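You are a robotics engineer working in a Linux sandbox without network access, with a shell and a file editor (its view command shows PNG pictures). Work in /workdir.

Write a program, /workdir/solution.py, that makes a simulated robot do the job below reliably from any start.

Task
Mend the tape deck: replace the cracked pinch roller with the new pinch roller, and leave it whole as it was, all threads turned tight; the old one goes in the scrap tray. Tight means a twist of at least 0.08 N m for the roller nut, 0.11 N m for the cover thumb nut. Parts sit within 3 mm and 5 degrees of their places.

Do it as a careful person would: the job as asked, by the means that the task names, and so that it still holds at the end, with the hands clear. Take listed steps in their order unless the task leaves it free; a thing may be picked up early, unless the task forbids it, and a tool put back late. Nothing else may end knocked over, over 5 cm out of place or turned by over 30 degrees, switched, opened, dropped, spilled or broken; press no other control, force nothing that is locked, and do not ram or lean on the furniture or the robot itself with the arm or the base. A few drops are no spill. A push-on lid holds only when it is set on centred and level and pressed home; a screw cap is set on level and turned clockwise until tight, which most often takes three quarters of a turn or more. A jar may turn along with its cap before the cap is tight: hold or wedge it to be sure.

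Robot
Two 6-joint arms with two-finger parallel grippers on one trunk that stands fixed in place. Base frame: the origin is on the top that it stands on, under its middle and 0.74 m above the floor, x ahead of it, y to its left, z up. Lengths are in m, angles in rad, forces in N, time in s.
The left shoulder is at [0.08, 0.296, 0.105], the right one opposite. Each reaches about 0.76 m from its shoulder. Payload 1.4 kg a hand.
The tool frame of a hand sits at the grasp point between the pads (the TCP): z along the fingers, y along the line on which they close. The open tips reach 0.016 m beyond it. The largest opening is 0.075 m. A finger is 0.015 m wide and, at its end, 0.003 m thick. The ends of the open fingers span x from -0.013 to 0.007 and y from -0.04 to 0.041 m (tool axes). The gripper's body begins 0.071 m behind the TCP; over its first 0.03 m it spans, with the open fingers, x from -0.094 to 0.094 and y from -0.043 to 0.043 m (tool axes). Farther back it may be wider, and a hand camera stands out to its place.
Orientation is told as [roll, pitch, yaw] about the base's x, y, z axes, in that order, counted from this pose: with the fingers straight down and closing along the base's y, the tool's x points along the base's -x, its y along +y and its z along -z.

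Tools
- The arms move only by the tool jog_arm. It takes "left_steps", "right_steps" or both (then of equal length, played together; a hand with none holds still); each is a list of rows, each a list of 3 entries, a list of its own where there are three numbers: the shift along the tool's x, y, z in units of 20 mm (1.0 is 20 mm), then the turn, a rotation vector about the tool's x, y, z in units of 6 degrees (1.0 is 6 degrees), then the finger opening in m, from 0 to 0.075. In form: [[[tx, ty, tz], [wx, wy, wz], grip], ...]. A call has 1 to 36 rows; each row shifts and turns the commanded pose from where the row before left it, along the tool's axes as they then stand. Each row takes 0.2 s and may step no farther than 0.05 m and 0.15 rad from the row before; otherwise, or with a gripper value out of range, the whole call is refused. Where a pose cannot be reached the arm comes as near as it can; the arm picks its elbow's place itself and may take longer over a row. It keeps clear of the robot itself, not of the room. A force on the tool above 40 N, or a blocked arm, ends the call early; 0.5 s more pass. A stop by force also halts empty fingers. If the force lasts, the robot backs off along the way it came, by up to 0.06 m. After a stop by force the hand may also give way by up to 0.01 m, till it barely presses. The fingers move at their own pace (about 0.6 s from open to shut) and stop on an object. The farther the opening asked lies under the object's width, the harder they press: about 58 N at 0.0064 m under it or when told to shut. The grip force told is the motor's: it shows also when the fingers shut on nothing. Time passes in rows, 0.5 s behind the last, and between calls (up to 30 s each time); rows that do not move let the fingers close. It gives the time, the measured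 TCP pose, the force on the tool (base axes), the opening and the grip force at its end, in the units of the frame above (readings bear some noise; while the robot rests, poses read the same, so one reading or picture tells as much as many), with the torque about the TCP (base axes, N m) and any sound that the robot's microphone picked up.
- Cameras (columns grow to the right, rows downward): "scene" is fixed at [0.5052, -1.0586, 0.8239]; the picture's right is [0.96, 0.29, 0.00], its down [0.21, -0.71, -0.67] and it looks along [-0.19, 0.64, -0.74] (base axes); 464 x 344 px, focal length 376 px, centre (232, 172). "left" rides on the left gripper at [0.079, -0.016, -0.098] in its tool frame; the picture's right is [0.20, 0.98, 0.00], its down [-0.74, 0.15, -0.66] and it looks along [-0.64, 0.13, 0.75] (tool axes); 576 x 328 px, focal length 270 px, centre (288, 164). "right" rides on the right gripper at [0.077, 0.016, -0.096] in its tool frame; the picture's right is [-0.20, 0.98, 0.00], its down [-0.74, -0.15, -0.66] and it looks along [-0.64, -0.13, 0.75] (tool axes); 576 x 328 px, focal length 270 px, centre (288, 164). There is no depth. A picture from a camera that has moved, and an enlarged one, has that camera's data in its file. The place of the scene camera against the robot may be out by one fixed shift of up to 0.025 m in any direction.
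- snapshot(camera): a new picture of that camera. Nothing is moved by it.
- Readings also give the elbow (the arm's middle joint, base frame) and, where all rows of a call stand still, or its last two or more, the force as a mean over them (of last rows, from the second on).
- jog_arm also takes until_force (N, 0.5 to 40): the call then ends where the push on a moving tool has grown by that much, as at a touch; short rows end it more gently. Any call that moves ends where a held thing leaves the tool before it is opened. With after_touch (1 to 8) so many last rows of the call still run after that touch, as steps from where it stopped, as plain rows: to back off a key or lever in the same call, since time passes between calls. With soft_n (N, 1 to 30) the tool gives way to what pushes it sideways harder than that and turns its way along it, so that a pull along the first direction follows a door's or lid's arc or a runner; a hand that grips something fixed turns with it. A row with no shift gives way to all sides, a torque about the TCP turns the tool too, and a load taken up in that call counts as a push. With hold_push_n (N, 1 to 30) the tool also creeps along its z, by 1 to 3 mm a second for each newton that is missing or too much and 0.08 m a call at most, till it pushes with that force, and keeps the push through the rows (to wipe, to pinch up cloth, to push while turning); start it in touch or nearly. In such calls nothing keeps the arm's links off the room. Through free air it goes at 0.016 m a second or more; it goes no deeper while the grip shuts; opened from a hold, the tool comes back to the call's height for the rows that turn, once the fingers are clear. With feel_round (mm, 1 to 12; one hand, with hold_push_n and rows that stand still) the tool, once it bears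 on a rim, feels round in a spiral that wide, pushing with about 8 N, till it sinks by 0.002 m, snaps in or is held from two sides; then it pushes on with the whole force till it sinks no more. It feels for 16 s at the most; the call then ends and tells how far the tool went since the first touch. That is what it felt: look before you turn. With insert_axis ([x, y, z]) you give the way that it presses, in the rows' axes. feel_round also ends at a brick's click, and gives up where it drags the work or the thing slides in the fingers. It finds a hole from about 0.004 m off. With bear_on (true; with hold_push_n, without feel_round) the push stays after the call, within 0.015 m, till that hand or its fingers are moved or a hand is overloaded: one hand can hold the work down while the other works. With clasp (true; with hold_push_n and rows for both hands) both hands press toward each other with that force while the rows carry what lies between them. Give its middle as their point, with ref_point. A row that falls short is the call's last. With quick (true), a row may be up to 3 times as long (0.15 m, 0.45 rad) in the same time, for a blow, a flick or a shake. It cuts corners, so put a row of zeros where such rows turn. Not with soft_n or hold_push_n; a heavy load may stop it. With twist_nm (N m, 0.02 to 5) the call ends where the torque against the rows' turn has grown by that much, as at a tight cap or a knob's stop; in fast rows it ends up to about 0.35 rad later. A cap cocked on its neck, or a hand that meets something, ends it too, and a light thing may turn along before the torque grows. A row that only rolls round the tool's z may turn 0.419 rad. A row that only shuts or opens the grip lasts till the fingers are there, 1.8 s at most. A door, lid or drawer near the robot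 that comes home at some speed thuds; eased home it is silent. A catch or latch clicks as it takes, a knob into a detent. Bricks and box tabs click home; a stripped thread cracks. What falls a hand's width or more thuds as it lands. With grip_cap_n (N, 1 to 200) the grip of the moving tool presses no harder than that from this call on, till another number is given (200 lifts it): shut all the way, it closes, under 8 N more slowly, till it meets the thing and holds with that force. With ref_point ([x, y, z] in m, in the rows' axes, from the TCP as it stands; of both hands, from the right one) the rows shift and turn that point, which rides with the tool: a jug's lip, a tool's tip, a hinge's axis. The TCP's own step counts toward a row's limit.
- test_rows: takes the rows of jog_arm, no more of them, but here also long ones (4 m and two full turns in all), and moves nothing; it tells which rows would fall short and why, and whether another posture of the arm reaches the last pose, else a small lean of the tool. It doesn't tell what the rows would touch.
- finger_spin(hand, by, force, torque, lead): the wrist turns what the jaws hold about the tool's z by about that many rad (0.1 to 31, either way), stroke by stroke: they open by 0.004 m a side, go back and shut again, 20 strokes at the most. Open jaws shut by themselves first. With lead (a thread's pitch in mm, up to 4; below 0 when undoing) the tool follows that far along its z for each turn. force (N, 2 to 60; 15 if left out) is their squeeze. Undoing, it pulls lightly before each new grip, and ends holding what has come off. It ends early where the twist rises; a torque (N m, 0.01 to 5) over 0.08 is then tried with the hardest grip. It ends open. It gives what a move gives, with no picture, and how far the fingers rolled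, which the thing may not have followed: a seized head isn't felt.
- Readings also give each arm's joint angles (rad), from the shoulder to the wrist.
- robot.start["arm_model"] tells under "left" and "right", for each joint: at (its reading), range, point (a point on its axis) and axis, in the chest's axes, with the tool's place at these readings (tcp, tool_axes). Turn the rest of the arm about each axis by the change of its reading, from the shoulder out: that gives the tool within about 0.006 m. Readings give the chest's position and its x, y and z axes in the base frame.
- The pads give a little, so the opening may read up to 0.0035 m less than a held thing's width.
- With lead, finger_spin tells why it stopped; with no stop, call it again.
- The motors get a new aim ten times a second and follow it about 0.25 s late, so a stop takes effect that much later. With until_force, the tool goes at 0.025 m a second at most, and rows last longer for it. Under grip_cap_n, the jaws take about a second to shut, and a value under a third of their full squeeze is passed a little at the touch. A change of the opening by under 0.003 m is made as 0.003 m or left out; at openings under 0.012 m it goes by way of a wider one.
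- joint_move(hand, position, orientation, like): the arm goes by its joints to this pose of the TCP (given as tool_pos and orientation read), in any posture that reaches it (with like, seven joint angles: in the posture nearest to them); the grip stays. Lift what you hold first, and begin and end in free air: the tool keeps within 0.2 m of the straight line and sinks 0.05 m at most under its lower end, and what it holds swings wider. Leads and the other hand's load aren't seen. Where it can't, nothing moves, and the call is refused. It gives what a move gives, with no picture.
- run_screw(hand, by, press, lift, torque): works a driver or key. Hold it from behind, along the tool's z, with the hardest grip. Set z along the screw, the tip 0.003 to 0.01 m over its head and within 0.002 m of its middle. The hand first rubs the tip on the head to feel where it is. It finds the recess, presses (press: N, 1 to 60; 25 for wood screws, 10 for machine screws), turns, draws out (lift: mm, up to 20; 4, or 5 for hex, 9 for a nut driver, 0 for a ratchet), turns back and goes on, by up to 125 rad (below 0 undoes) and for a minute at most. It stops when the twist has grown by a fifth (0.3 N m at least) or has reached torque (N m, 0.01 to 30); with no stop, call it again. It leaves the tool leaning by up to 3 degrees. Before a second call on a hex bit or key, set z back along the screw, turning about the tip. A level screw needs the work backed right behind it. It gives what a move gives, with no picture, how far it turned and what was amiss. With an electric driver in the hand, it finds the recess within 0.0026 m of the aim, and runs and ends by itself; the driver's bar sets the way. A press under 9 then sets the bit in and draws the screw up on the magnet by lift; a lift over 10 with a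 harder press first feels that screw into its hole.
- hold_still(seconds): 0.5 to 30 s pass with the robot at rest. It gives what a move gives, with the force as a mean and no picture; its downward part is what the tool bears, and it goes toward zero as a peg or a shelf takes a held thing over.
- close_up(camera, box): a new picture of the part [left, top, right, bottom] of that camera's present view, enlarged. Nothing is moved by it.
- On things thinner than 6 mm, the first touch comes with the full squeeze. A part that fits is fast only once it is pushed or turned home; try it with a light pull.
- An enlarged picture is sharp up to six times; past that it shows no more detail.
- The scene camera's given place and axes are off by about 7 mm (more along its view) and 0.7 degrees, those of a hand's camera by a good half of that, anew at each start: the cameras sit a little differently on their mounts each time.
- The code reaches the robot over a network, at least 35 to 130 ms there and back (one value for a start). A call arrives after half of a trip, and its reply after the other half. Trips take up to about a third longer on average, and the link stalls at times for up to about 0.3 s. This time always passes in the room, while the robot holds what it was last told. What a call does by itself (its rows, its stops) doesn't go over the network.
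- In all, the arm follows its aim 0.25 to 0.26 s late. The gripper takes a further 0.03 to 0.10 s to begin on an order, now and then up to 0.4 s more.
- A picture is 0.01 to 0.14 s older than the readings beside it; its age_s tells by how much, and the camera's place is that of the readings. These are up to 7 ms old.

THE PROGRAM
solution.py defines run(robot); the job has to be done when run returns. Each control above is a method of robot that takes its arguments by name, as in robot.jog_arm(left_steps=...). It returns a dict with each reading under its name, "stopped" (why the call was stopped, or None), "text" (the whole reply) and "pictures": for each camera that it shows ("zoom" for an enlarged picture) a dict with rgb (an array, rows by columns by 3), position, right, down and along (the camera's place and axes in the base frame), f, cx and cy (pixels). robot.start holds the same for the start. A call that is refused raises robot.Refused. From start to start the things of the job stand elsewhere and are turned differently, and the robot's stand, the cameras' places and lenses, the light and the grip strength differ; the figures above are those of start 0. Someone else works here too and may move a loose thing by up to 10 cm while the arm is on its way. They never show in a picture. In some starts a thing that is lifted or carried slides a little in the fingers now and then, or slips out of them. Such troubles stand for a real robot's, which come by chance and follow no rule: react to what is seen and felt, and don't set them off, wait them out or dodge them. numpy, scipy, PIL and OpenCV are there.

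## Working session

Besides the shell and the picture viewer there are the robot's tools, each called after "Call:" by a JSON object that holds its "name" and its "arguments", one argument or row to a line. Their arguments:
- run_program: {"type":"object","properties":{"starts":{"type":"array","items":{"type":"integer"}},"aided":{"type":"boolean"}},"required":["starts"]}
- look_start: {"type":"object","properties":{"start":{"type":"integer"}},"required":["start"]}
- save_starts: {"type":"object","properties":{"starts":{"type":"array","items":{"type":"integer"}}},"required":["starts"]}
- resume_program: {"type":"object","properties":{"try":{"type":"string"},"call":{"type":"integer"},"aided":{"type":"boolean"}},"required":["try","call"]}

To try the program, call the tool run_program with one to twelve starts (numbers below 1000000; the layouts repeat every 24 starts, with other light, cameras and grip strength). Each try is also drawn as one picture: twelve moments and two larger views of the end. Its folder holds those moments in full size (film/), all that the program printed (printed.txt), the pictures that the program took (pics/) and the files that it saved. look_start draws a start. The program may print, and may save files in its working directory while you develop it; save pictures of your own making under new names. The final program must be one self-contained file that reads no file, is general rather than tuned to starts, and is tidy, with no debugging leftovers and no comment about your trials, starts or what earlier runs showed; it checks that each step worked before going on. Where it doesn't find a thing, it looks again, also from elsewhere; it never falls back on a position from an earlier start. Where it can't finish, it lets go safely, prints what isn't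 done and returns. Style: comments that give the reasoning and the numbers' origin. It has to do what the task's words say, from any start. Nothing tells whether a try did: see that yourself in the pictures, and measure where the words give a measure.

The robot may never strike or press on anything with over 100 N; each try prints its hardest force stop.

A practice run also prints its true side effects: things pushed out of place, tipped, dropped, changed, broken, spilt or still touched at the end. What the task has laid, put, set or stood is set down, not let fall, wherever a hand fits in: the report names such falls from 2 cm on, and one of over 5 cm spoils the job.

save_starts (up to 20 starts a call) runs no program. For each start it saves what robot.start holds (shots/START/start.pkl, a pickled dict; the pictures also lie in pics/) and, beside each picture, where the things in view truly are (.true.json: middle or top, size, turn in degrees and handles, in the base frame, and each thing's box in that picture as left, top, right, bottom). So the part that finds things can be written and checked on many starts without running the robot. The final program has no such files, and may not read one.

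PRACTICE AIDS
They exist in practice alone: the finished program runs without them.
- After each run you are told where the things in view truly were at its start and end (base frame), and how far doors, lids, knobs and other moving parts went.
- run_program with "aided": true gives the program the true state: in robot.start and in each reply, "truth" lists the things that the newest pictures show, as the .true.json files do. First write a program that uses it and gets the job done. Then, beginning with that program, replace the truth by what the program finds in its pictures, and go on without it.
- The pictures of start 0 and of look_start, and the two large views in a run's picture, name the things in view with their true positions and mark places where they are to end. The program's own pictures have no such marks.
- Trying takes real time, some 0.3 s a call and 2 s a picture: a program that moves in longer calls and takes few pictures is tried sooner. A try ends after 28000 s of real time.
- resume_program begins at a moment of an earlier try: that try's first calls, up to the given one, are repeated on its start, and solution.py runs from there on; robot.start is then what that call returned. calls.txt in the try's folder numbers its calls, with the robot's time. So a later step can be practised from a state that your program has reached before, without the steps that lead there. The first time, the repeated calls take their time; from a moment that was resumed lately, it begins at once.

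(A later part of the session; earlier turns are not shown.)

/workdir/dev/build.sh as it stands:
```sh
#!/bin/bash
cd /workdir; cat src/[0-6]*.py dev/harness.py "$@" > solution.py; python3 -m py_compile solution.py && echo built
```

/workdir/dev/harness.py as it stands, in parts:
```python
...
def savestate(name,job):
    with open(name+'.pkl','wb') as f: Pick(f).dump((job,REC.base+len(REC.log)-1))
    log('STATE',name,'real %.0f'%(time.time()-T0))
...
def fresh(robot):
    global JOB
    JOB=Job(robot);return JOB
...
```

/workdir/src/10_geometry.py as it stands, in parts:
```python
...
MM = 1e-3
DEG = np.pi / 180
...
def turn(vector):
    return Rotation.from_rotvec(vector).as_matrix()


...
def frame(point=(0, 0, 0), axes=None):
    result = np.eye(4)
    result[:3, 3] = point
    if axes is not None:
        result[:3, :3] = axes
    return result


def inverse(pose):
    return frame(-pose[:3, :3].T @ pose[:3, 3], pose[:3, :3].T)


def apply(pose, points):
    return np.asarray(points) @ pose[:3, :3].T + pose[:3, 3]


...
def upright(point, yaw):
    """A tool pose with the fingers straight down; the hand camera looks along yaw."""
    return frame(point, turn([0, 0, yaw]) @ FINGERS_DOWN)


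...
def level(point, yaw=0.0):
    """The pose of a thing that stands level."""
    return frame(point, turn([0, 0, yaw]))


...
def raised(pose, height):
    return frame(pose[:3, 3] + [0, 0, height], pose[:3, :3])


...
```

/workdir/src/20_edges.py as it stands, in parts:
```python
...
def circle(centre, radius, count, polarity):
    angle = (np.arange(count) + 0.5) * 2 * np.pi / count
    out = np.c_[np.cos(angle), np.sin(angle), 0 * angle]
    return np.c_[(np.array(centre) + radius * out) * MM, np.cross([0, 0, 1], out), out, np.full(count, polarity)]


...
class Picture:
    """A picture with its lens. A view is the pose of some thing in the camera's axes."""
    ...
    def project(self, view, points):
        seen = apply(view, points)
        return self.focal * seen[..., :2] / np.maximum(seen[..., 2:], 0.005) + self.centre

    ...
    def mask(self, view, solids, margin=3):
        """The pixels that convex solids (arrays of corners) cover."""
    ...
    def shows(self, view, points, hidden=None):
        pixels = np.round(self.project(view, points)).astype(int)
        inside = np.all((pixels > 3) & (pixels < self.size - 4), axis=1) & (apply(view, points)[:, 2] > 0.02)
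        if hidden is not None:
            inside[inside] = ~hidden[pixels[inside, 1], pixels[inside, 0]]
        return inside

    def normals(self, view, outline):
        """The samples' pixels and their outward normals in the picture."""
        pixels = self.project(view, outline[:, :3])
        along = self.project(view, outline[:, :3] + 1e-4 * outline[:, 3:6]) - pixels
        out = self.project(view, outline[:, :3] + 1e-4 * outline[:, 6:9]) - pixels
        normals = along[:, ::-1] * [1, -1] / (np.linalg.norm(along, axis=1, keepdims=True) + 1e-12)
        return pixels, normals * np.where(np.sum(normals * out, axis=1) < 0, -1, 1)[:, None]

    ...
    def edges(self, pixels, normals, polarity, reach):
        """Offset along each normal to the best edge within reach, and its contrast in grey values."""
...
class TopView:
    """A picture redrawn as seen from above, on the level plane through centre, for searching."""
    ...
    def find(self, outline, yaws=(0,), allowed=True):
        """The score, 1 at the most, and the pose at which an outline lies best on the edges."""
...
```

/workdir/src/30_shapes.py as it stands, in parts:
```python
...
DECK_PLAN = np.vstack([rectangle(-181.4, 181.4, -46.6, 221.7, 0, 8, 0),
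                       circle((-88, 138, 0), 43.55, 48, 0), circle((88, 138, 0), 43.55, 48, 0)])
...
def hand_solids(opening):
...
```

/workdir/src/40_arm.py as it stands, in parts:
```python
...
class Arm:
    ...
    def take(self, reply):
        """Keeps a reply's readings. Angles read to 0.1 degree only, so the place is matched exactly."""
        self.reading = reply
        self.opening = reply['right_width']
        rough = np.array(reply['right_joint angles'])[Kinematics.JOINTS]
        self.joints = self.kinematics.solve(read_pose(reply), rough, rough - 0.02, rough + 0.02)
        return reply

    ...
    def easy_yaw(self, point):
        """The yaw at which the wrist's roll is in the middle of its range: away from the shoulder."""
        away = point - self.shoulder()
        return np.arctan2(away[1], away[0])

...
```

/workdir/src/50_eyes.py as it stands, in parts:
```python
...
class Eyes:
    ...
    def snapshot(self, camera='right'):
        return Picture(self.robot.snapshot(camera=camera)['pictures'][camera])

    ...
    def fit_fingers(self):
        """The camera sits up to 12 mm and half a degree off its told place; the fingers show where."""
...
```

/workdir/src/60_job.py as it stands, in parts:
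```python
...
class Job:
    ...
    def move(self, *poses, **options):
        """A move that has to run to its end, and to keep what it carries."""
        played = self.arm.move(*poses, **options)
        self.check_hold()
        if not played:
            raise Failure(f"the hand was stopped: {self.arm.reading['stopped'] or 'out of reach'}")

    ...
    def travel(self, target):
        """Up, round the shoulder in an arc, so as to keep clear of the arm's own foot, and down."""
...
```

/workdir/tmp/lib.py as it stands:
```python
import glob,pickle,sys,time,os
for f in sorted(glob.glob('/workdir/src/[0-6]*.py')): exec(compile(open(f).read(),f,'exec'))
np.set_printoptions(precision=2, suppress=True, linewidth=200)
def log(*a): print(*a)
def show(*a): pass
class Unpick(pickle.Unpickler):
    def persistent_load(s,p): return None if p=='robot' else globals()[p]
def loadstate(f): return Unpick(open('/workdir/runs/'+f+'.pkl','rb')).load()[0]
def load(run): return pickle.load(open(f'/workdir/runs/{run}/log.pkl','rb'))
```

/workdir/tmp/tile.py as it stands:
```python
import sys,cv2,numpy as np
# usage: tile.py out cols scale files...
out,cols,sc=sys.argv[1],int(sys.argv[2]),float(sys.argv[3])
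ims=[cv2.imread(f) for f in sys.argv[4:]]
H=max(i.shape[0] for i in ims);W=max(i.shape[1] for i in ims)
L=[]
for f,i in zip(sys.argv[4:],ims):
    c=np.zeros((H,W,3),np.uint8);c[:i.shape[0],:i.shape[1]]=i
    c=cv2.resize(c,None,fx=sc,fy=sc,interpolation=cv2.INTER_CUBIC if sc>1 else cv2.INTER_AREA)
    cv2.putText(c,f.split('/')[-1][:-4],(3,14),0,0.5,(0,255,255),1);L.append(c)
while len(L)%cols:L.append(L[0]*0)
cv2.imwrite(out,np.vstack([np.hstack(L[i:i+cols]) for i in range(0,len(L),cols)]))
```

```bash
cd /workdir; grep -v "^ \|^<\|  look" runs/017_start2/trace.txt | cut -c1-150 | tail -62
```

```text
[174 338s] back err [-0.3  1.6  2.1] yaw -100.4 tilt [ 0.2 -0.1] F -0.2 0.7 0.3 M -0.02 -0.01 -0.01 w 38.1 0.1
[177 346s] turned 0.95 err [ 0.2  0.3 -2.1] yaw 145.6 tilt [0.4 0.5] F 0.8 -0.3 1.0 M -0.03 0.12 -0.01 w 22.3 23.5
[179 352s] back err [-0.1  0.5  3.1] yaw -100.4 tilt [-0.  -0.2] F 0.2 -0.6 1.0 M 0.03 -0.01 -0.02 w 38.2 0.1
[183 360s] turned 1.59 err [0.3 0.5 1.9] yaw 145.4 tilt [-0.1  0.5] F 0.4 -1.1 0.0 M -0.01 -0.02 -0.02 w 22.5 23.7
[185 366s] back err [-1.6  0.   1.8] yaw -100.1 tilt [ 0.  -0.1] F 0.3 -0.5 0.9 M -0.01 -0.02 0.0 w 38.5 0.0
[188 373s] turned 2.23 err [ 0.3  0.3 -1.1] yaw 145.8 tilt [-0.   0.5] F 0.0 0.7 -0.3 M -0.01 0.08 -0.01 w 23.0 21.0
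[190 379s] back err [ 0.  -0.3  2.7] yaw -100.2 tilt [ 0.1 -0.2] F 0.0 1.3 -0.6 M 0.01 0.0 -0.04 w 37.9 0.0
[193 387s] turned 2.86 err [-0.1  0.7 -2.7] yaw 145.6 tilt [0.7 0.2] F -0.6 -0.4 0.1 M 0.02 -0.11 0.04 w 23.0 22.0
[195 392s] back err [-0.5  0.2  3.1] yaw -100.1 tilt [ 0.1 -0.3] F 0.0 -0.1 -0.1 M -0.01 -0.01 0.05 w 37.9 0.0
[198 400s] turned 3.50 err [-0.2  0.2 -1.9] yaw 146.0 tilt [0.6 0.1] F 0.0 0.0 -0.7 M 0.01 0.11 -0.01 w 22.7 24.3
[200 406s] back err [-0.5 -0.1  1.6] yaw -100.2 tilt [ 0.1 -0.1] F -0.1 -0.8 -0.8 M 0.03 -0.02 0.0 w 37.7 0.1
[202 406s]   fit roller nut 0.88 73/83 [19.9 -4.  97.6] d [ 0.1 -0.   0.8] [ 0.  0. -0.]
[202 406s] [('roller nu', [0.31, -0.398, 0.103], -142.0, 0)]
[204 413s] turned 4.13 err [-1.1 -0.4  0.6] yaw 145.5 tilt [-0.7  0.2] F 0.0 -0.2 -0.4 M 0.04 0.09 -0.01 w 22.3 24.7
[206 419s] back err [0.1 0.5 2.3] yaw -100.3 tilt [ 0.3 -0.3] F 0.4 -0.3 0.9 M -0.01 0.0 -0.02 w 38.2 0.0
[209 420s]   fit roller nut 0.88 73/83 [19.9 -3.9 98.3] d [ 0.1 -0.   1. ] [-0. -0.  0.]
[209 420s] [('roller nu', [0.31, -0.398, 0.103], 102.0, 0)]
[211 426s] turned 4.77 err [ 0.3 -1.2 -2.5] yaw 145.9 tilt [0.1 0. ] F 0.1 -1.0 0.0 M -0.03 0.09 0.02 w 22.3 24.0
[213 432s] back err [ 0.6 -0.9  1.5] yaw -100.4 tilt [-0.  -0.2] F -0.7 -0.5 0.5 M 0.0 0.03 0.01 w 38.4 0.1
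[215 432s]   fit roller nut 0.87 72/83 [19.9 -4.  98.9] d [ 0.1 -0.   1.1] [ 0.  0. -0.]
[215 432s] [('roller nu', [0.31, -0.398, 0.104], -9.0, 0)]
[217 436s] pull 0.9 err [-0.2  0.1  0.9] yaw -100.2 tilt [-0.  -0.4] F 1.9 -0.2 -3.6 M 0.02 0.02 0.04 w 22.5 21.1
[219 442s] turned 5.40 err [-0.3 -0.4  1.3] yaw 145.9 tilt [-0.6  0.6] F -0.4 -0.3 -0.1 M -0.04 0.07 0.03 w 22.3 23.8
[221 448s] back err [0.6 0.6 2.3] yaw -100.3 tilt [ 0.3 -0.3] F 0.5 0.1 0.4 M -0.01 0.01 -0.02 w 38.4 0.0
[224 449s]   fit roller nut 0.88 73/83 [19.9 -3.9 99.7] d [0.1 0.  1.7] [-0.  0.  0.]
[224 449s] [('roller nu', [0.31, -0.398, 0.105], -120.0, 0)]
[226 452s] pull 0.6 err [-0.2  0.2  0.6] yaw -100.5 tilt [0.  0.8] F 1.7 -1.7 -1.9 M 0.05 -0.05 0.02 w 22.8 21.2
[228 459s] turned 6.04 err [-1.  -1.2 -0.7] yaw 145.9 tilt [ 0.4 -0.2] F 1.0 -0.5 -0.2 M 0.0 0.03 0.01 w 23.1 26.5
[230 465s] back err [ 1.  -0.3  2. ] yaw -100.4 tilt [ 0.1 -0.3] F 1.2 -0.1 -0.6 M -0.03 0.02 -0.03 w 38.1 0.1
[232 465s]   fit roller nut 0.89 74/83 [19.8 -3.9 99.7] d [0.1 0.  1.7] [-0.  0.  0.]
[232 465s] [('roller nu', [0.31, -0.397, 0.105], 158.0, 0)]
[234 468s] pull 5.8 err [-0.2  0.1  5.8] yaw -100.3 tilt [ 0.5 -1.4] F 1.0 0.1 -0.4 M 0.01 0.02 0.0 w 23.0 21.7
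[235 469s] slid p [ 20.1  -3.  126.1] yaw -100.3 tilt [-0.1  0.5] F 0.8 -0.4 -0.8 M -0.02 0.0 -0.01 w 23.0 22.1 [-0.1  0.3 -2.3]
[238 473s]   fit roller nut 0.93 65/83 [-1.9 -0.2 20.4] d [-1.4 -0.3 -0.1] [ 0. -0. -0.]
[238 473s]   fit roller nut 0.91 61/83 [-0.7 -0.  18.8] d [-0.2 -0.1 -1.6] [-0.   0.1 -0. ]
[239 476s] down p [119.8 -13.8  87.5] yaw 15.1 tilt [ 0.5 -0.4] F 0.4 -0.9 2.1 M -0.03 0.0 -0.03 w 23.0 21.8 [2.6 0.5 0.2]
[242 477s]   fit roller nut 0.66 55/83 [120.4 -13.   68.5] d [-0.2  0.5 -0. ] [-0.  0. -0.]
[242 477s] STATE s5 real 1178
[245 480s] TOUR (0.02, -0.004, 0.09)
[248 484s] TOUR (0.02, -0.004, 0.09)
[251 487s] TOUR (0.02, -0.004, 0.09)
[251 487s] ===== 6 take off the spacer
[253 489s]   search spacer 0.78 [18.5 -4.5 94. ]
[254 489s]   fit spacer 0.84 66/79 [20.  -4.3 86.9] d [ 1.5  0.2 -0.1] [-0.  0.  0.]
[260 495s] at spacer err [-0.6 -0.1 -0.1] yaw 90.1 tilt [-0.6  0.3] F -1.0 0.1 -0.4 M 0.01 0.01 0.0 w 35.0 0.1
[263 497s]   fit spacer 0.82 51/79 [19.9 -4.2 86.9] d [-0.   0.1 -0. ] [-0.  0.  0.]
[263 497s] holds p [ 20.1  -5.  105. ] yaw 90.0 tilt [-0.7  0.4] F -0.8 0.0 -0.3 M -0.01 0.02 0.0 w 20.0 22.4 held [-1.   0.1 18.1]
[264 500s] slid p [ 20.7  -4.3 126.5] yaw 90.1 tilt [-0.6  0.2] F -0.3 0.1 0.1 M 0.0 -0.01 0.02 w 20.0 21.7 [0.6 0.7 0.4]
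[267 503s]   fit spacer 0.84 52/79 [-1.   0.1 18.2] d [-0.  0.  0.] [-0.  0.  0.]
[268 505s] down p [-119.2  -16.6   93.7] yaw 41.1 tilt [-0.2  0.6] F -3.1 2.9 11.3 M -0.33 -0.53 0.04 w 20.0 22.3 [-0.7 -1.9  7. ]
[271 506s]   fit spacer 0.91 72/79 [-118.9  -15.6   68.5] d [-0.2  0.3 -0. ] [-0.  0. -0.]
[271 506s] STATE s6 real 1223
[274 510s] TOUR (0.02, -0.004, 0.09)
[277 513s] TOUR (0.02, -0.004, 0.09)
[280 517s] TOUR (0.02, -0.004, 0.09)
[283 521s] TOUR (-0.118, -0.014, 0.072)
[286 525s] TOUR (-0.118, -0.014, 0.072)
[286 525s] ===== 7 take off the roller
[288 528s]   search cracked roller 0.36 [21. -2. 87.]
[289 528s]   fit cracked roller 0.32 42/132 [20.6 -3.7 74. ] d [-0.4 -1.8  0. ] [ 0.  0. -0.]
[289 528s] ine 1110, in run
```

```bash
cd /workdir && cat > tmp/q.py <<'EOF'
exec(open('tmp/lib.py').read())
L=load('017_start2')
ims=[]
for i,(n,k,r) in enumerate(L):
    if n=='close_up' and i+162>=245:
        ims.append(r['pictures']['zoom']['rgb']);print(i+162,end=' ')
ims=[cv2.resize(a,(480,272)) for a in ims]
while len(ims)%3: ims.append(0*ims[0])
cv2.imwrite('tmp/a.png',np.vstack([np.hstack(ims[i:i+3]) for i in range(0,len(ims),3)])[:,:,::-1])
EOF
python3 tmp/q.py; cat tmp/tri.py | head -50
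```

```text
245 248 251 254 263 267 271 274 277 280 283 286 289 exec(open('/workdir/tmp/lib.py').read())
L=load('010_start1');arm,eyes,d=loadstate('runs/010_start1/C.pkl')
eyes.cover=frame((.0347,.1062,0),turn([0,0,66*DEG]));eyes.clutter=[drum(-70,62,13,68,83),drum(20,-3,18,68,105),box(-55,-15,-5,25,68,90),drum(70,0,6,68,124),drum(-70,0,6,68,124),box(-50,100,15,200,68,70)]
V=[]
for i in range(133,len(L)):
    n,k,r=L[i]
    if n=='jog_arm':arm.take(r)
    if n=='snapshot':
        p=Picture(r['pictures']['right']);f=eyes.track(p,arm.pose());f=eyes.track(p,f.tool);arm.learn(f.tool,False)
        view=eyes.tool_view@inverse(f.tool);V.append((view,p,Picture(L[i+1][2]['pictures']['zoom']),Picture(L[i+2][2]['pictures']['zoom'])));print(i,f.share,f.count)
pickle.dump([(v,*[dict(a.__dict__) for a in ps]) for v,*ps in V],open('tmp/V.pkl','wb'))
def multi(x0,make,pics,reaches=(8,5,3)):
    x=np.array(x0,float)
    for reach in reaches:
        obs=[]
        for view,p in pics:
            s=make(x,inverse(view)[:3,3]);ok=p.shows(view,s[:,:3],p.mask(eyes.tool_view,hand_solids(.075)))
            if ok.sum()<3:continue
            px,nr=p.normals(view,s);o,c=p.edges(px,nr,s[:,9],reach);ok&=c>10
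            obs.append((view,p,ok,(px+o[:,None]*nr)[ok],nr[ok],inverse(view)[:3,3]))
        f=lambda x:np.concatenate([((p.project(v,make(x,e)[ok,:3])-g)*n).sum(1) for v,p,ok,g,n,e in obs])
        r=least_squares(f,x,loss='cauchy',f_scale=reach/4);x=r.x
    return x,np.median(np.abs(r.fun)),len(r.fun)
Z=[(v[0],v[3]) for v in V]
print('nut top',multi([20,-3.5,104,11.5],lambda x,e:circle(x[:3],x[3],72,0),Z,(14,8,5,4)))
print('nut hole',multi([20,-3.5,104,3.2],lambda x,e:circle(x[:3],x[3],36,0),Z,(10,6,3,2)))
def show(shapes,name):
    ims=[]
    for j in (0,3,5,8):
      for k in (2,3):
        view,p=V[j][0],V[j][k];im=cv2.resize((255*(p.rgb[...,::-1]/255)**.6).astype(np.uint8),None,fx=1.4,fy=1.4,interpolation=cv2.INTER_CUBIC)
        for s in shapes:
            for u in (p.project(view,s[:,:3])+.5)*1.4-.5:cv2.circle(im,tuple(np.round(u).astype(int).tolist()),1,(0,255,0),-1)
        ims.append(im)
    cv2.imwrite(name,np.vstack([np.hstack(ims[i:i+2]) for i in range(0,8,2)]))
show([circle((20,-3.5,104),11.5,30,0),circle((20,-3.5,86),15,30,0),circle((20,-3.5,73),15,30,0),circle((20,-3.5,86),10.5,30,0),circle((20,18,95),2.5,12,0),circle((70,0,123),2.5,8,0),circle((70,0,107),5,12,0),circle((-70,0,123),2.5,8,0),circle((-70,0,107),5,12,0),rectangle(-28,-16,2,16,88,2,0),rectangle(-47,-35,2,16,88,2,0)],'tmp/m.png')
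```

View /workdir/tmp/a.png

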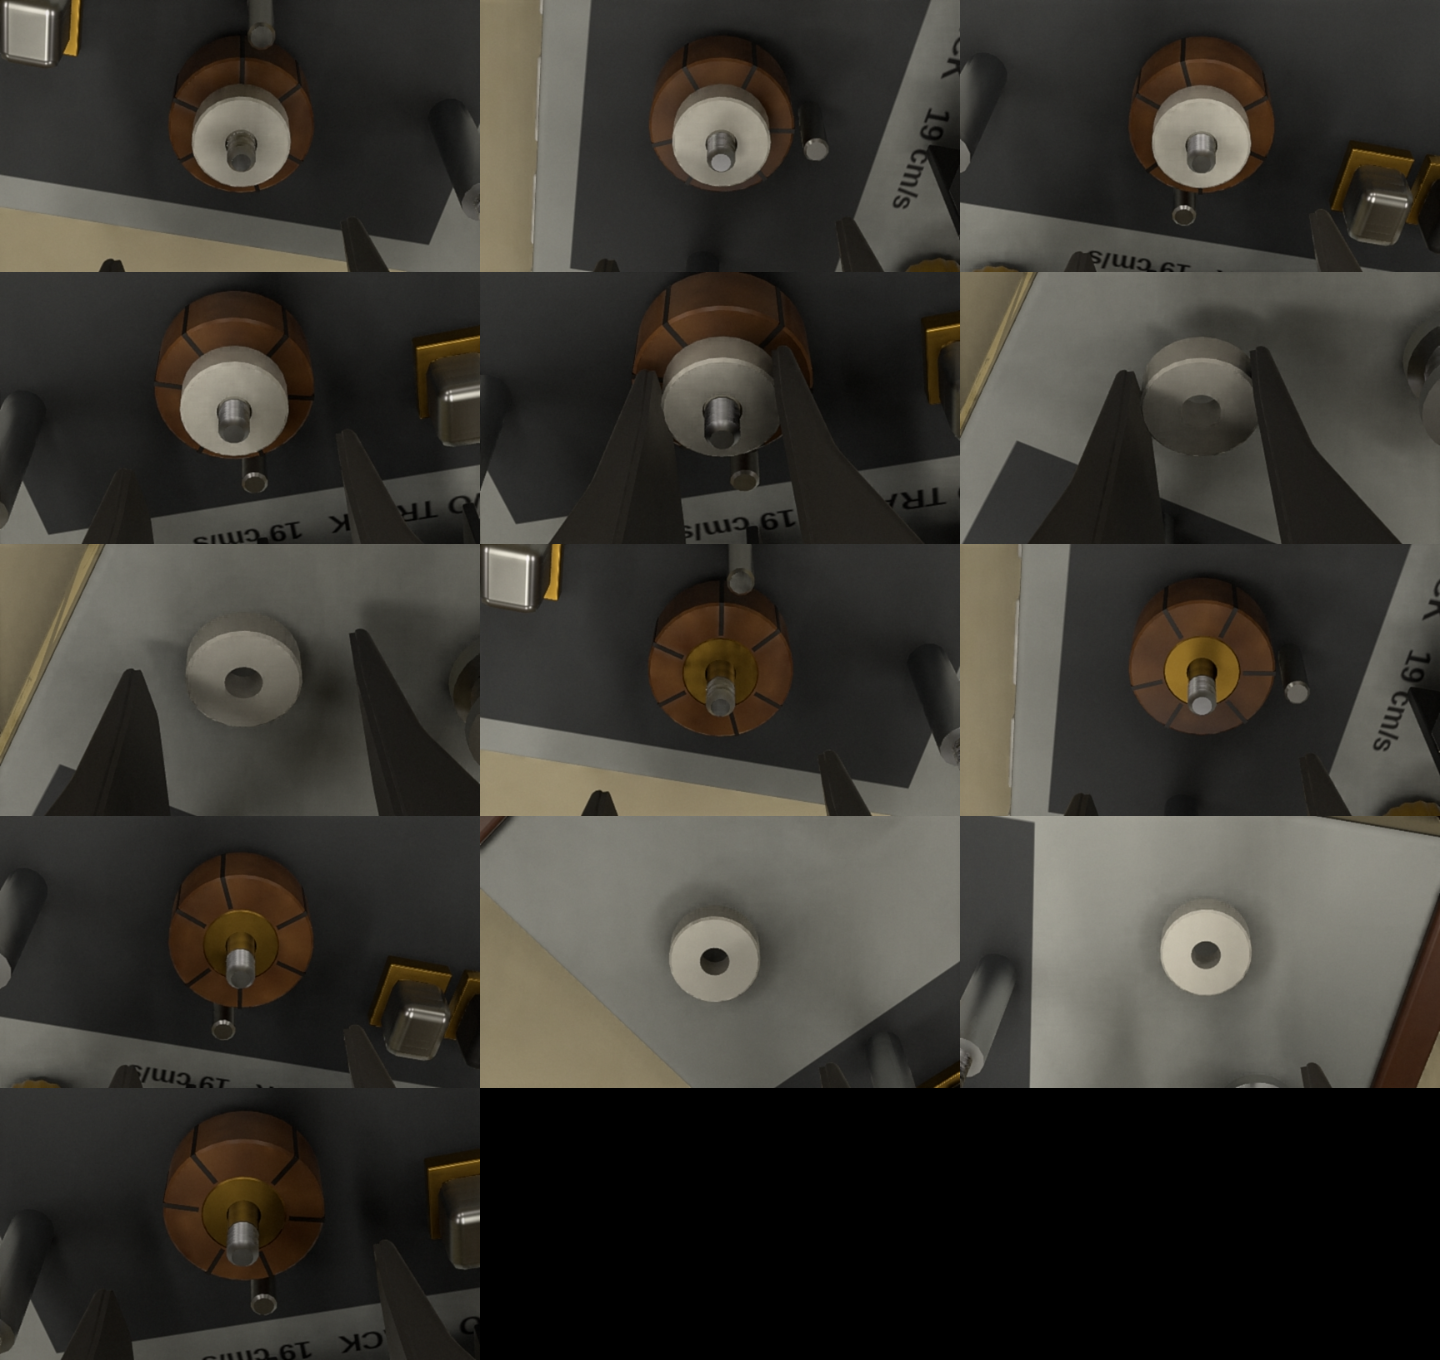

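```bash
cd /workdir && cat >> tmp/lib.py <<'EOF'
def views(L,idx):
    out=[]
    for i in idx:
        n,k,r=L[i];P,tv,op=r['state'];out.append((tv@inverse(P),Picture(list(r['pictures'].values())[0]),tv,op))
    return out
def multi(x0,make,pics,reaches=(10,6,4,3),least=6):
    x=np.array(x0,float)
    for reach in reaches:
        obs=[]
        for view,p,tv,op in pics:
            s=make(x,inverse(view)[:3,3]);ok=p.shows(view,s[:,:3],p.mask(tv,hand_solids(op)))
            if ok.sum()<3:continue
            px,nr=p.normals(view,s);o,c=p.edges(px,nr,s[:,9],reach);ok&=c>least
            obs.append((view,p,ok,(px+o[:,None]*nr)[ok],nr[ok],inverse(view)[:3,3]))
        f=lambda x:np.concatenate([((p.project(v,make(x,e)[ok,:3])-g)*n).sum(1) for v,p,ok,g,n,e in obs])
        r=least_squares(f,x,loss='cauchy',f_scale=reach/4);x=r.x
    return x,round(np.median(np.abs(r.fun)),2),len(r.fun)
def overlay(pics,shapes,name,cols=3,fx=1.0):
    ims=[]
    for view,p,tv,op in pics:
        im=cv2.resize((255*(p.rgb[...,::-1]/255)**.6).astype(np.uint8),None,fx=fx,fy=fx,interpolation=cv2.INTER_CUBIC)
        for s in shapes:
            for u in (p.project(view,s[:,:3])+.5)*fx-.5:cv2.circle(im,tuple(np.round(u).astype(int).tolist()),1,(0,255,0),-1)
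        ims.append(cv2.resize(im,(int(576*fx),int(328*fx))))
    while len(ims)%cols: ims.append(0*ims[0])
    cv2.imwrite(name,np.vstack([np.hstack(ims[i:i+cols]) for i in range(0,len(ims),cols)]))
EOF
cat > tmp/q.py <<'EOF'
exec(open('tmp/lib.py').read())
L=load('017_start2');I=lambda *a:views(L,[i-162 for i in a])
C=lambda n=48,pol=0:(lambda x,e:circle(x[:3],x[3],n,pol))
A=I(245,248,251,254);B=I(274,277,280,289);S=I(283,286,271)
print('spacer top',multi([20,-4,94,10.5],C(pol=-1),A))
print('spacer top parked',multi([-119,-15.6,75.5,10.5],C(),S),multi([-119,-15.6,75.5,3.3],C(pol=1),S))
print('bush',multi([20,-4,87,8],C(),B))
print('roller top',multi([20,-4,87,15.5],C(),B))
print('tip',multi([20,-4,103,2],C(24),[A[1],A[2],B[1]],(6,4,3)))
def foot(x,e):
    c=circle((x[0],x[1],x[2]),x[3],96,0);return c[np.argsort(-np.sum(c[:,6:9]*(e-c[:,:3]),1))[:40]]
print('roller foot',multi([20,-4,74,15.5],foot,A+B))
print('spacer foot',multi([20,-4,87,10.5],foot,A))
overlay([A[1],B[1],B[2]],[circle((20,-4,103),2,12,0),circle((20,-4,101),3,12,0),circle((20,-4,87),15.7,40,0),circle((20,-4,73),15.7,40,0)],'tmp/a.png',fx=1.)
EOF
python3 tmp/q.py; python3 - <<'EOF'
import json,glob
t=json.load(open('/workdir/shots/1/pics/000_scene.true.json'));print([x for x in (t if isinstance(t,list) else t.get('things',t)) if 'roller' in x['name']])
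import pickle
L=pickle.load(open('/workdir/runs/017_start2/log.pkl','rb'))
for n,k,r in L[::-1]:
    if 'truth' in r and n=='snapshot': print([{a:b for a,b in t.items() if a in('name','centre','size')} for t in r['truth']]);break
EOF
```

```text
spacer top (array([20.  , -3.95, 93.21, 10.48]), np.float64(0.27), 192)
spacer top parked (array([-118.76,  -15.46,   75.12,   10.46]), np.float64(0.29), 142) (array([-118.75,  -15.44,   75.72,    3.42]), np.float64(0.22), 144)
bush (array([20.18, -4.  , 86.65,  8.28]), np.float64(0.84), 160)
roller top (array([19.96, -3.98, 86.28, 15.95]), np.float64(0.36), 189)
tip (array([ 19.72,  -3.92, 101.61,   2.  ]), np.float64(0.15), 66)
roller foot (array([19.94, -4.36, 74.21, 15.72]), np.float64(0.3), 162)
spacer foot (array([19.98, -3.96, 86.91, 10.52]), np.float64(0.2), 160)
[{'name': 'new pinch roller', 'centre': [0.157, -0.18, 0.007], 'size': [0.032, 0.03, 0.013], 'yaw': -26.0, 'tilt': 0, 'foot_top_z': [0.0, 0.013], 'box': [194, 112, 205, 119]}]
[{'name': 'new pinch roller', 'centre': [0.159, -0.162, 0.007], 'size': [0.032, 0.03, 0.013]}, {'name': 'nylon spacer', 'centre': [0.203, -0.307, 0.072], 'size': [0.021, 0.021, 0.007]}, {'name': 'head cover', 'centre': [0.391, -0.283, 0.089], 'size': [0.172, 0.056, 0.041]}, {'name': 'roller nut', 'centre': [0.374, -0.475, 0.074], 'size': [0.024, 0.023, 0.011]}, {'name': 'cover thumb nut', 'centre': [0.296, -0.288, 0.075], 'size': [0.023, 0.022, 0.013]}, {'name': 'cover thumb nut', 'centre': [0.39, -0.38, 0.075], 'size': [0.023, 0.022, 0.013]}, {'name': 'cracked pinch roller', 'centre': [0.31, -0.397, 0.08], 'size': [0.032, 0.03, 0.013]}, {'name': 'deck scrap', 'size': [0.122, 0.092]}, {'name': 'tape deck', 'centre': [0.361, -0.318, 0.062], 'size': [0.364, 0.274, 0.123]}, {'name': 'scrap tray',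 'centre': [0.488, -0.604, 0.013], 'size': [0.13, 0.1, 0.025]}, {'name': 'leaflet', 'centre': [0.557, -0.086, 0.133], 'size': [0.42, 0.193, 0.265]}]
```

View /workdir/tmp/a.png

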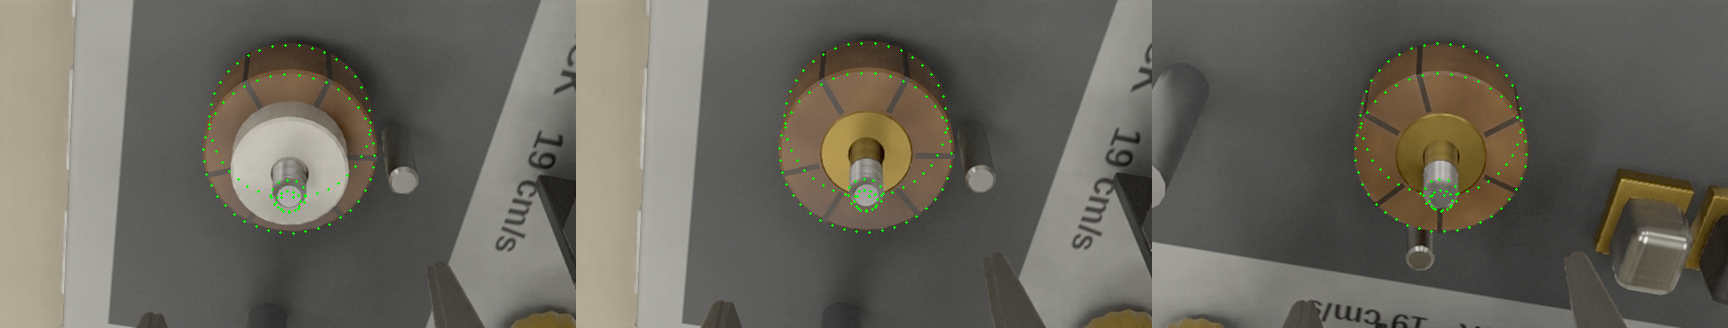

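```bash
cd /workdir
cat > tmp/q.py <<'EOF'
exec(open('tmp/lib.py').read())
ims=[]
for s in (6,11,17,20):
    L=load('015_start%d'%s)
    idx=[i for i,(n,k,r) in enumerate(L) if n=='snapshot' and k['camera']=='right']
    idx=[i for i in idx if abs(L[i][2]['state'][0][0,3])>.1][:8];print(s,idx)
    ims+=[cv2.resize(L[i][2]['pictures']['right']['rgb'],(384,218)) for i in [idx[j] for j in (0,1,3,5)]]
cv2.imwrite('tmp/a.png',np.vstack([np.hstack(ims[i:i+4]) for i in range(0,len(ims),4)])[:,:,::-1])
import json
for s in range(24):
    try: t=json.load(open(f'shots/{s}/pics/000_scene.true.json'))
    except: continue
    t=t if isinstance(t,list) else t.get('things',t)
    D=inverse(level((.2985,-.3805,0),-45*DEG))
    o={x['name']:x for x in t}
    f=lambda n:(apply(D,o[n].get('centre',o[n].get('top')))[:2]*1e3).round().tolist() if n in o else None
    print(s,f('new pinch roller'),f('scrap tray') or f('deck scrap'),o.get('scrap tray',{}).get('yaw'),end=' | ')
EOF
python3 tmp/q.py
```

```text
6 [17, 19, 21, 23, 25, 27, 29, 31]
11 [17, 19, 21, 23, 25, 27, 29, 31]
17 [22, 24, 26, 28, 30, 32, 34, 36]
20 [17, 19, 21, 23, 25, 27, 29, 31]
0 [-301.0, 44.0] [285.0, -82.0] -82.0 | 1 [-242.0, 42.0] [269.0, 6.0] -54.0 | 2 [-253.0, 56.0] [292.0, -24.0] -54.0 | 3 [-258.0, 158.0] [303.0, 104.0] -68.0 | 4 [-281.0, 103.0] [272.0, 114.0] -47.0 | 5 [-296.0, 45.0] [317.0, 132.0] None | 6 None [278.0, 23.0] -25.0 | 7 [-304.0, 182.0] [310.0, 163.0] None | 8 [-279.0, 39.0] [296.0, -61.0] -22.0 | 9 [-268.0, 190.0] [357.0, 48.0] -35.0 | 10 [-325.0, 90.0] [322.0, 57.0] -22.0 | 11 [-378.0, -11.0] [287.0, -104.0] -45.0 | 12 [-275.0, 151.0] [299.0, 136.0] -71.0 | 13 [-326.0, 93.0] [300.0, -70.0] -78.0 | 14 [-277.0, 28.0] [288.0, 26.0] -29.0 | 15 [-358.0, 59.0] [319.0, -31.0] -48.0 | 17 [-352.0, 190.0]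 [346.0, 57.0] -41.0 | 18 [-253.0, 172.0] [337.0, 109.0] None | 19 [-231.0, 5.0] [282.0, 38.0] -6.0 | 20 [-402.0, 69.0] [366.0, 104.0] None | 21 [-296.0, 144.0] [301.0, 105.0] -60.0 | 22 [-233.0, 151.0] [306.0, 98.0] -12.0 | 23 [-243.0, 167.0] [303.0, 62.0] -36.0 | 
```

View /workdir/tmp/a.png

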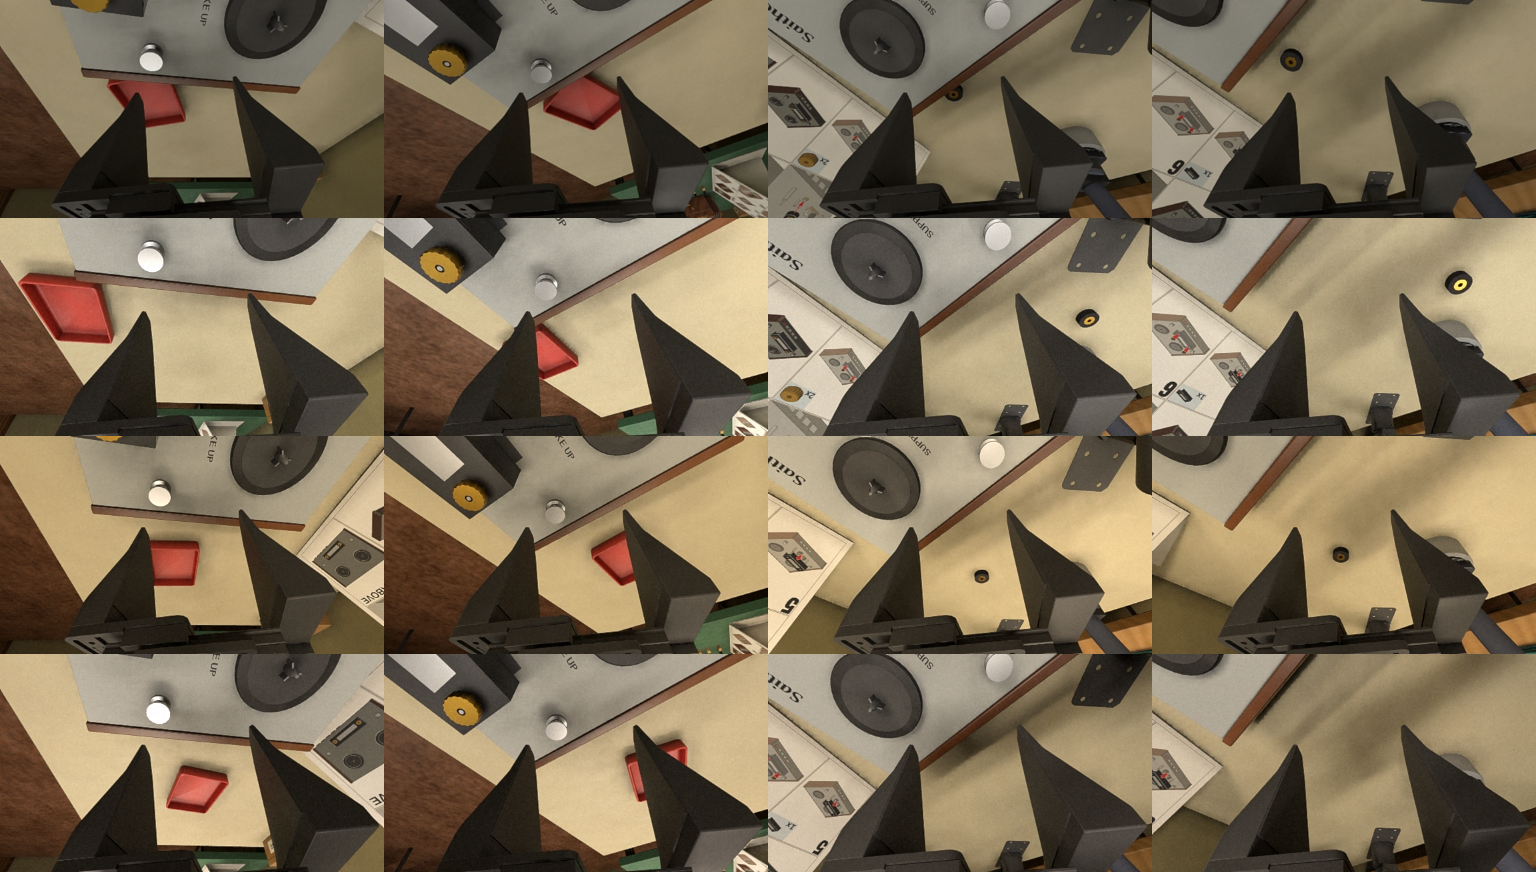

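```bash
cd /workdir && cat > tmp/q.py <<'EOF'
exec(open('tmp/lib.py').read())
np.set_printoptions(precision=0)
L=load('017_start2');job=loadstate('017_start2/s6');arm=job.arm;K=arm.kinematics
def chain(q):
    c=np.eye(4);pts=[]
    for point,axis,r in zip(K.points,K.axes,turn(K.axes*(q-K.at)[:,None])):
        pts.append(apply(c,point));c=c@frame(point-r@point,r)
    return np.array(pts),c@K.tool
for i in (265,268,269):
    r=L[i-162][2];arm.take(r);pts,T=chain(arm.joints+arm.offsets);D=inverse(arm.deck)
    print(i,r['right_joint angles'],r['right_ft_force'],r['right_moment'],r['text'].split('\n')[-1][:100]);print(apply(D,pts).T*1e3,'tcp',apply(D,T[:3,3])*1e3,'cam',apply(D@T,(.079,.016,-.098))*1e3)
print('in tool',apply(inverse(T),pts[3:])*1e3)
print(arm.offsets/DEG*10)
EOF
python3 tmp/q.py; python3 tmp/tile.py tmp/a.png 2 1.5 runs/017_start2/film/$(ls runs/017_start2/film | sed -n 9p) runs/017_start2/film/$(ls runs/017_start2/film | sed -n 11p) start0/pics/000_scene.png shots/19/pics/000_scene.png; ls runs/017_start2/film
```

```text
265 [-0.096, -0.328, 0.0, 2.199, 1.262, 1.508, -0.009] [1.0, 0.4, 0.0] [0.0, 0.03, -0.05] chest axes: [[1.0, 0.0, 0.0], [0.0, 1.0, 0.0], [0.0, 0.0, 1.0]]
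[[-223. -208. -272.  -81.  -52.  -82.]
 [-106.  -93. -148.   16.   41.   15.]
 [  61.  102.  352.  339.  265.  230.]] tcp [-118.  -15.  100.] cam [-186.  -54.  199.]
268 [-0.096, -0.335, 0.0, 2.225, 1.244, 1.508, -0.01] [-3.1, 2.9, 11.3] [-0.33, -0.53, 0.04] chest axes: [[1.0, 0.0, 0.0001], [0.0, 1.0, -0.0001], [-0.0001, 0.0001, 1.0]]
[[-223. -208. -274.  -83.  -54.  -84.]
 [-106.  -93. -150.   14.   39.   13.]
 [  61.  102.  352.  334.  259.  224.]] tcp [-120.  -17.   94.] cam [-188.  -56.  194.]
269 [-0.094, -0.335, 0.0, 2.227, 1.246, 1.497, -0.01] [-0.9, 1.2, 9.6] [-0.27, -0.44, 0.0] chest axes: [[1.0, 0.0, 0.0001], [0.0, 1.0, -0.0001], [-0.0001, 0.0001, 1.0]]
[[-223. -208. -274.  -83.  -54.  -85.]
 [-106.  -93. -150.   14.   39.   13.]
 [  61.  102.  352.  333.  259.  224.]] tcp [-121.  -16.   94.] cam [-189.  -55.  194.]
in tool [[ -44.    1. -240.]
 [ -83.   -0. -166.]
 [ -44.   -0. -131.]]
[ 0.  1. -6. 19. 33.  2.]
00_0s.png
01_23s.png
02_50s.png
03_79s.png
04_103s.png
05_130s.png
06_166s.png
07_210s.png
08_261s.png
09_347s.png
10_432s.png
11_528s.png
```

View /workdir/tmp/a.png

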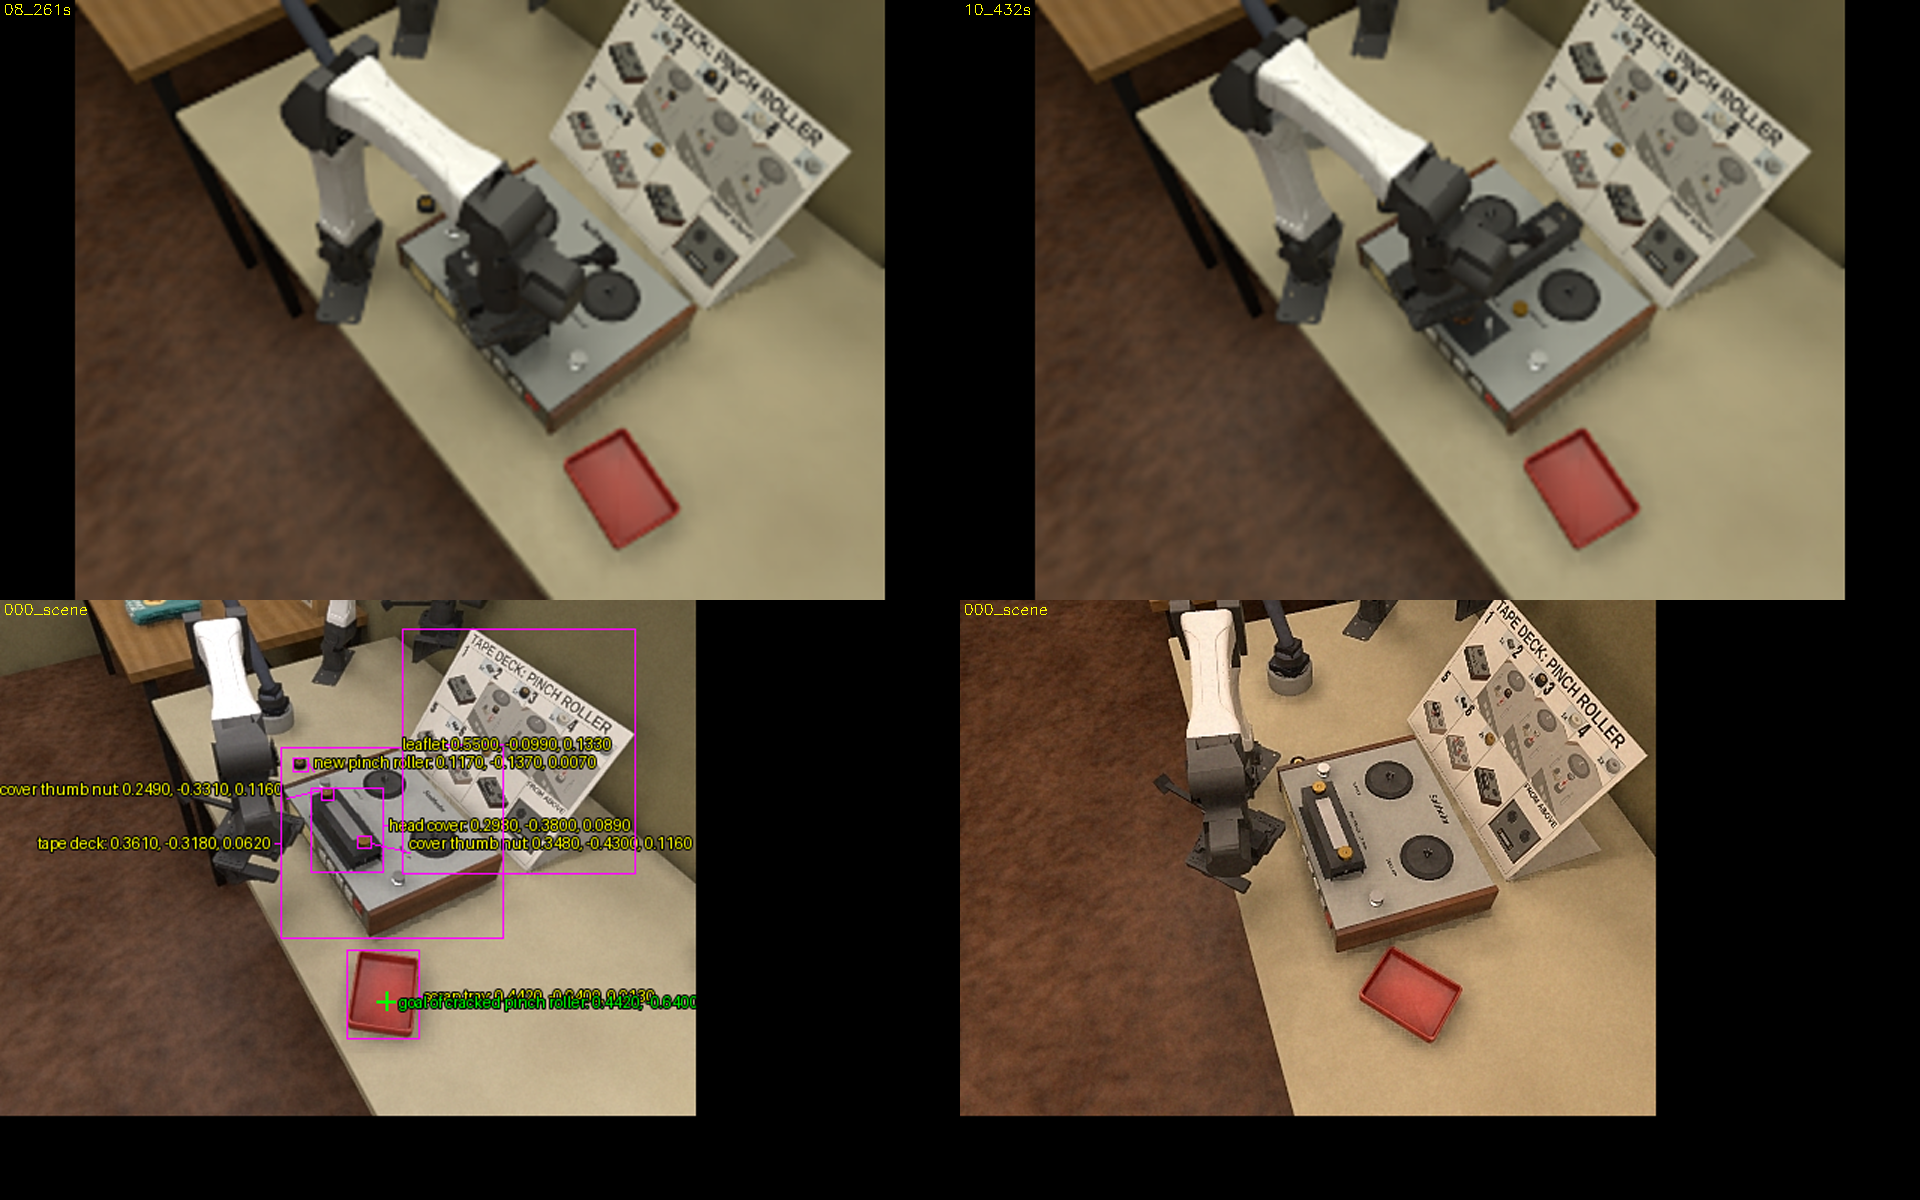

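```bash
cd /workdir
cat > dev/e13.py <<'EOF'
def main(robot):
    job=fresh(robot);arm,eyes=job.arm,job.eyes
    job.move(raised(arm.pose(), 0.165 - arm.pose()[2, 3]))
    scene = eyes.snapshot('scene')
    top = TopView(scene, inverse(scene.camera), np.r_[arm.kinematics.points[0][:2] + [0.2, 0], 0.071], 0.7, 5 * MM)
    score, pose = top.find(DECK_PLAN, np.arange(0, 360, 4) * DEG)
    arm.deck = raised(pose, -pose[2, 3])
    job.travel(upright((0, 0, 0.165), arm.easy_yaw(np.zeros(3))))
    eyes.fit_fingers();savestate('f',job)
EOF
dev/build.sh dev/e13.py
cat > tmp/q.py <<'EOF'
exec(open('tmp/lib.py').read())
L=load('015_start20');V=views(L,[23,25,27,29,31]);L=load('015_start19');V+=views(L,[i for i,(n,k,r) in enumerate(L) if n=='snapshot' and k['camera']=='right' and r['state'][0][0,3]<-.1][:5])
T=(-480,58);S=(-223,-106)
overlay([V[i] for i in(2,4,7,9)],[circle((*T,0),50,40,0),circle((*T,50),50,40,0),circle((*T,100),35,30,0),circle((*T,150),18,20,0),circle((*S,0),40,30,0),circle((*S,60),40,30,0),circle((-402,69,13),16,20,0),circle((-231,5,13),16,20,0)],'tmp/a.png',2,1.4)
EOF
python3 tmp/q.py
```

```text
built
```

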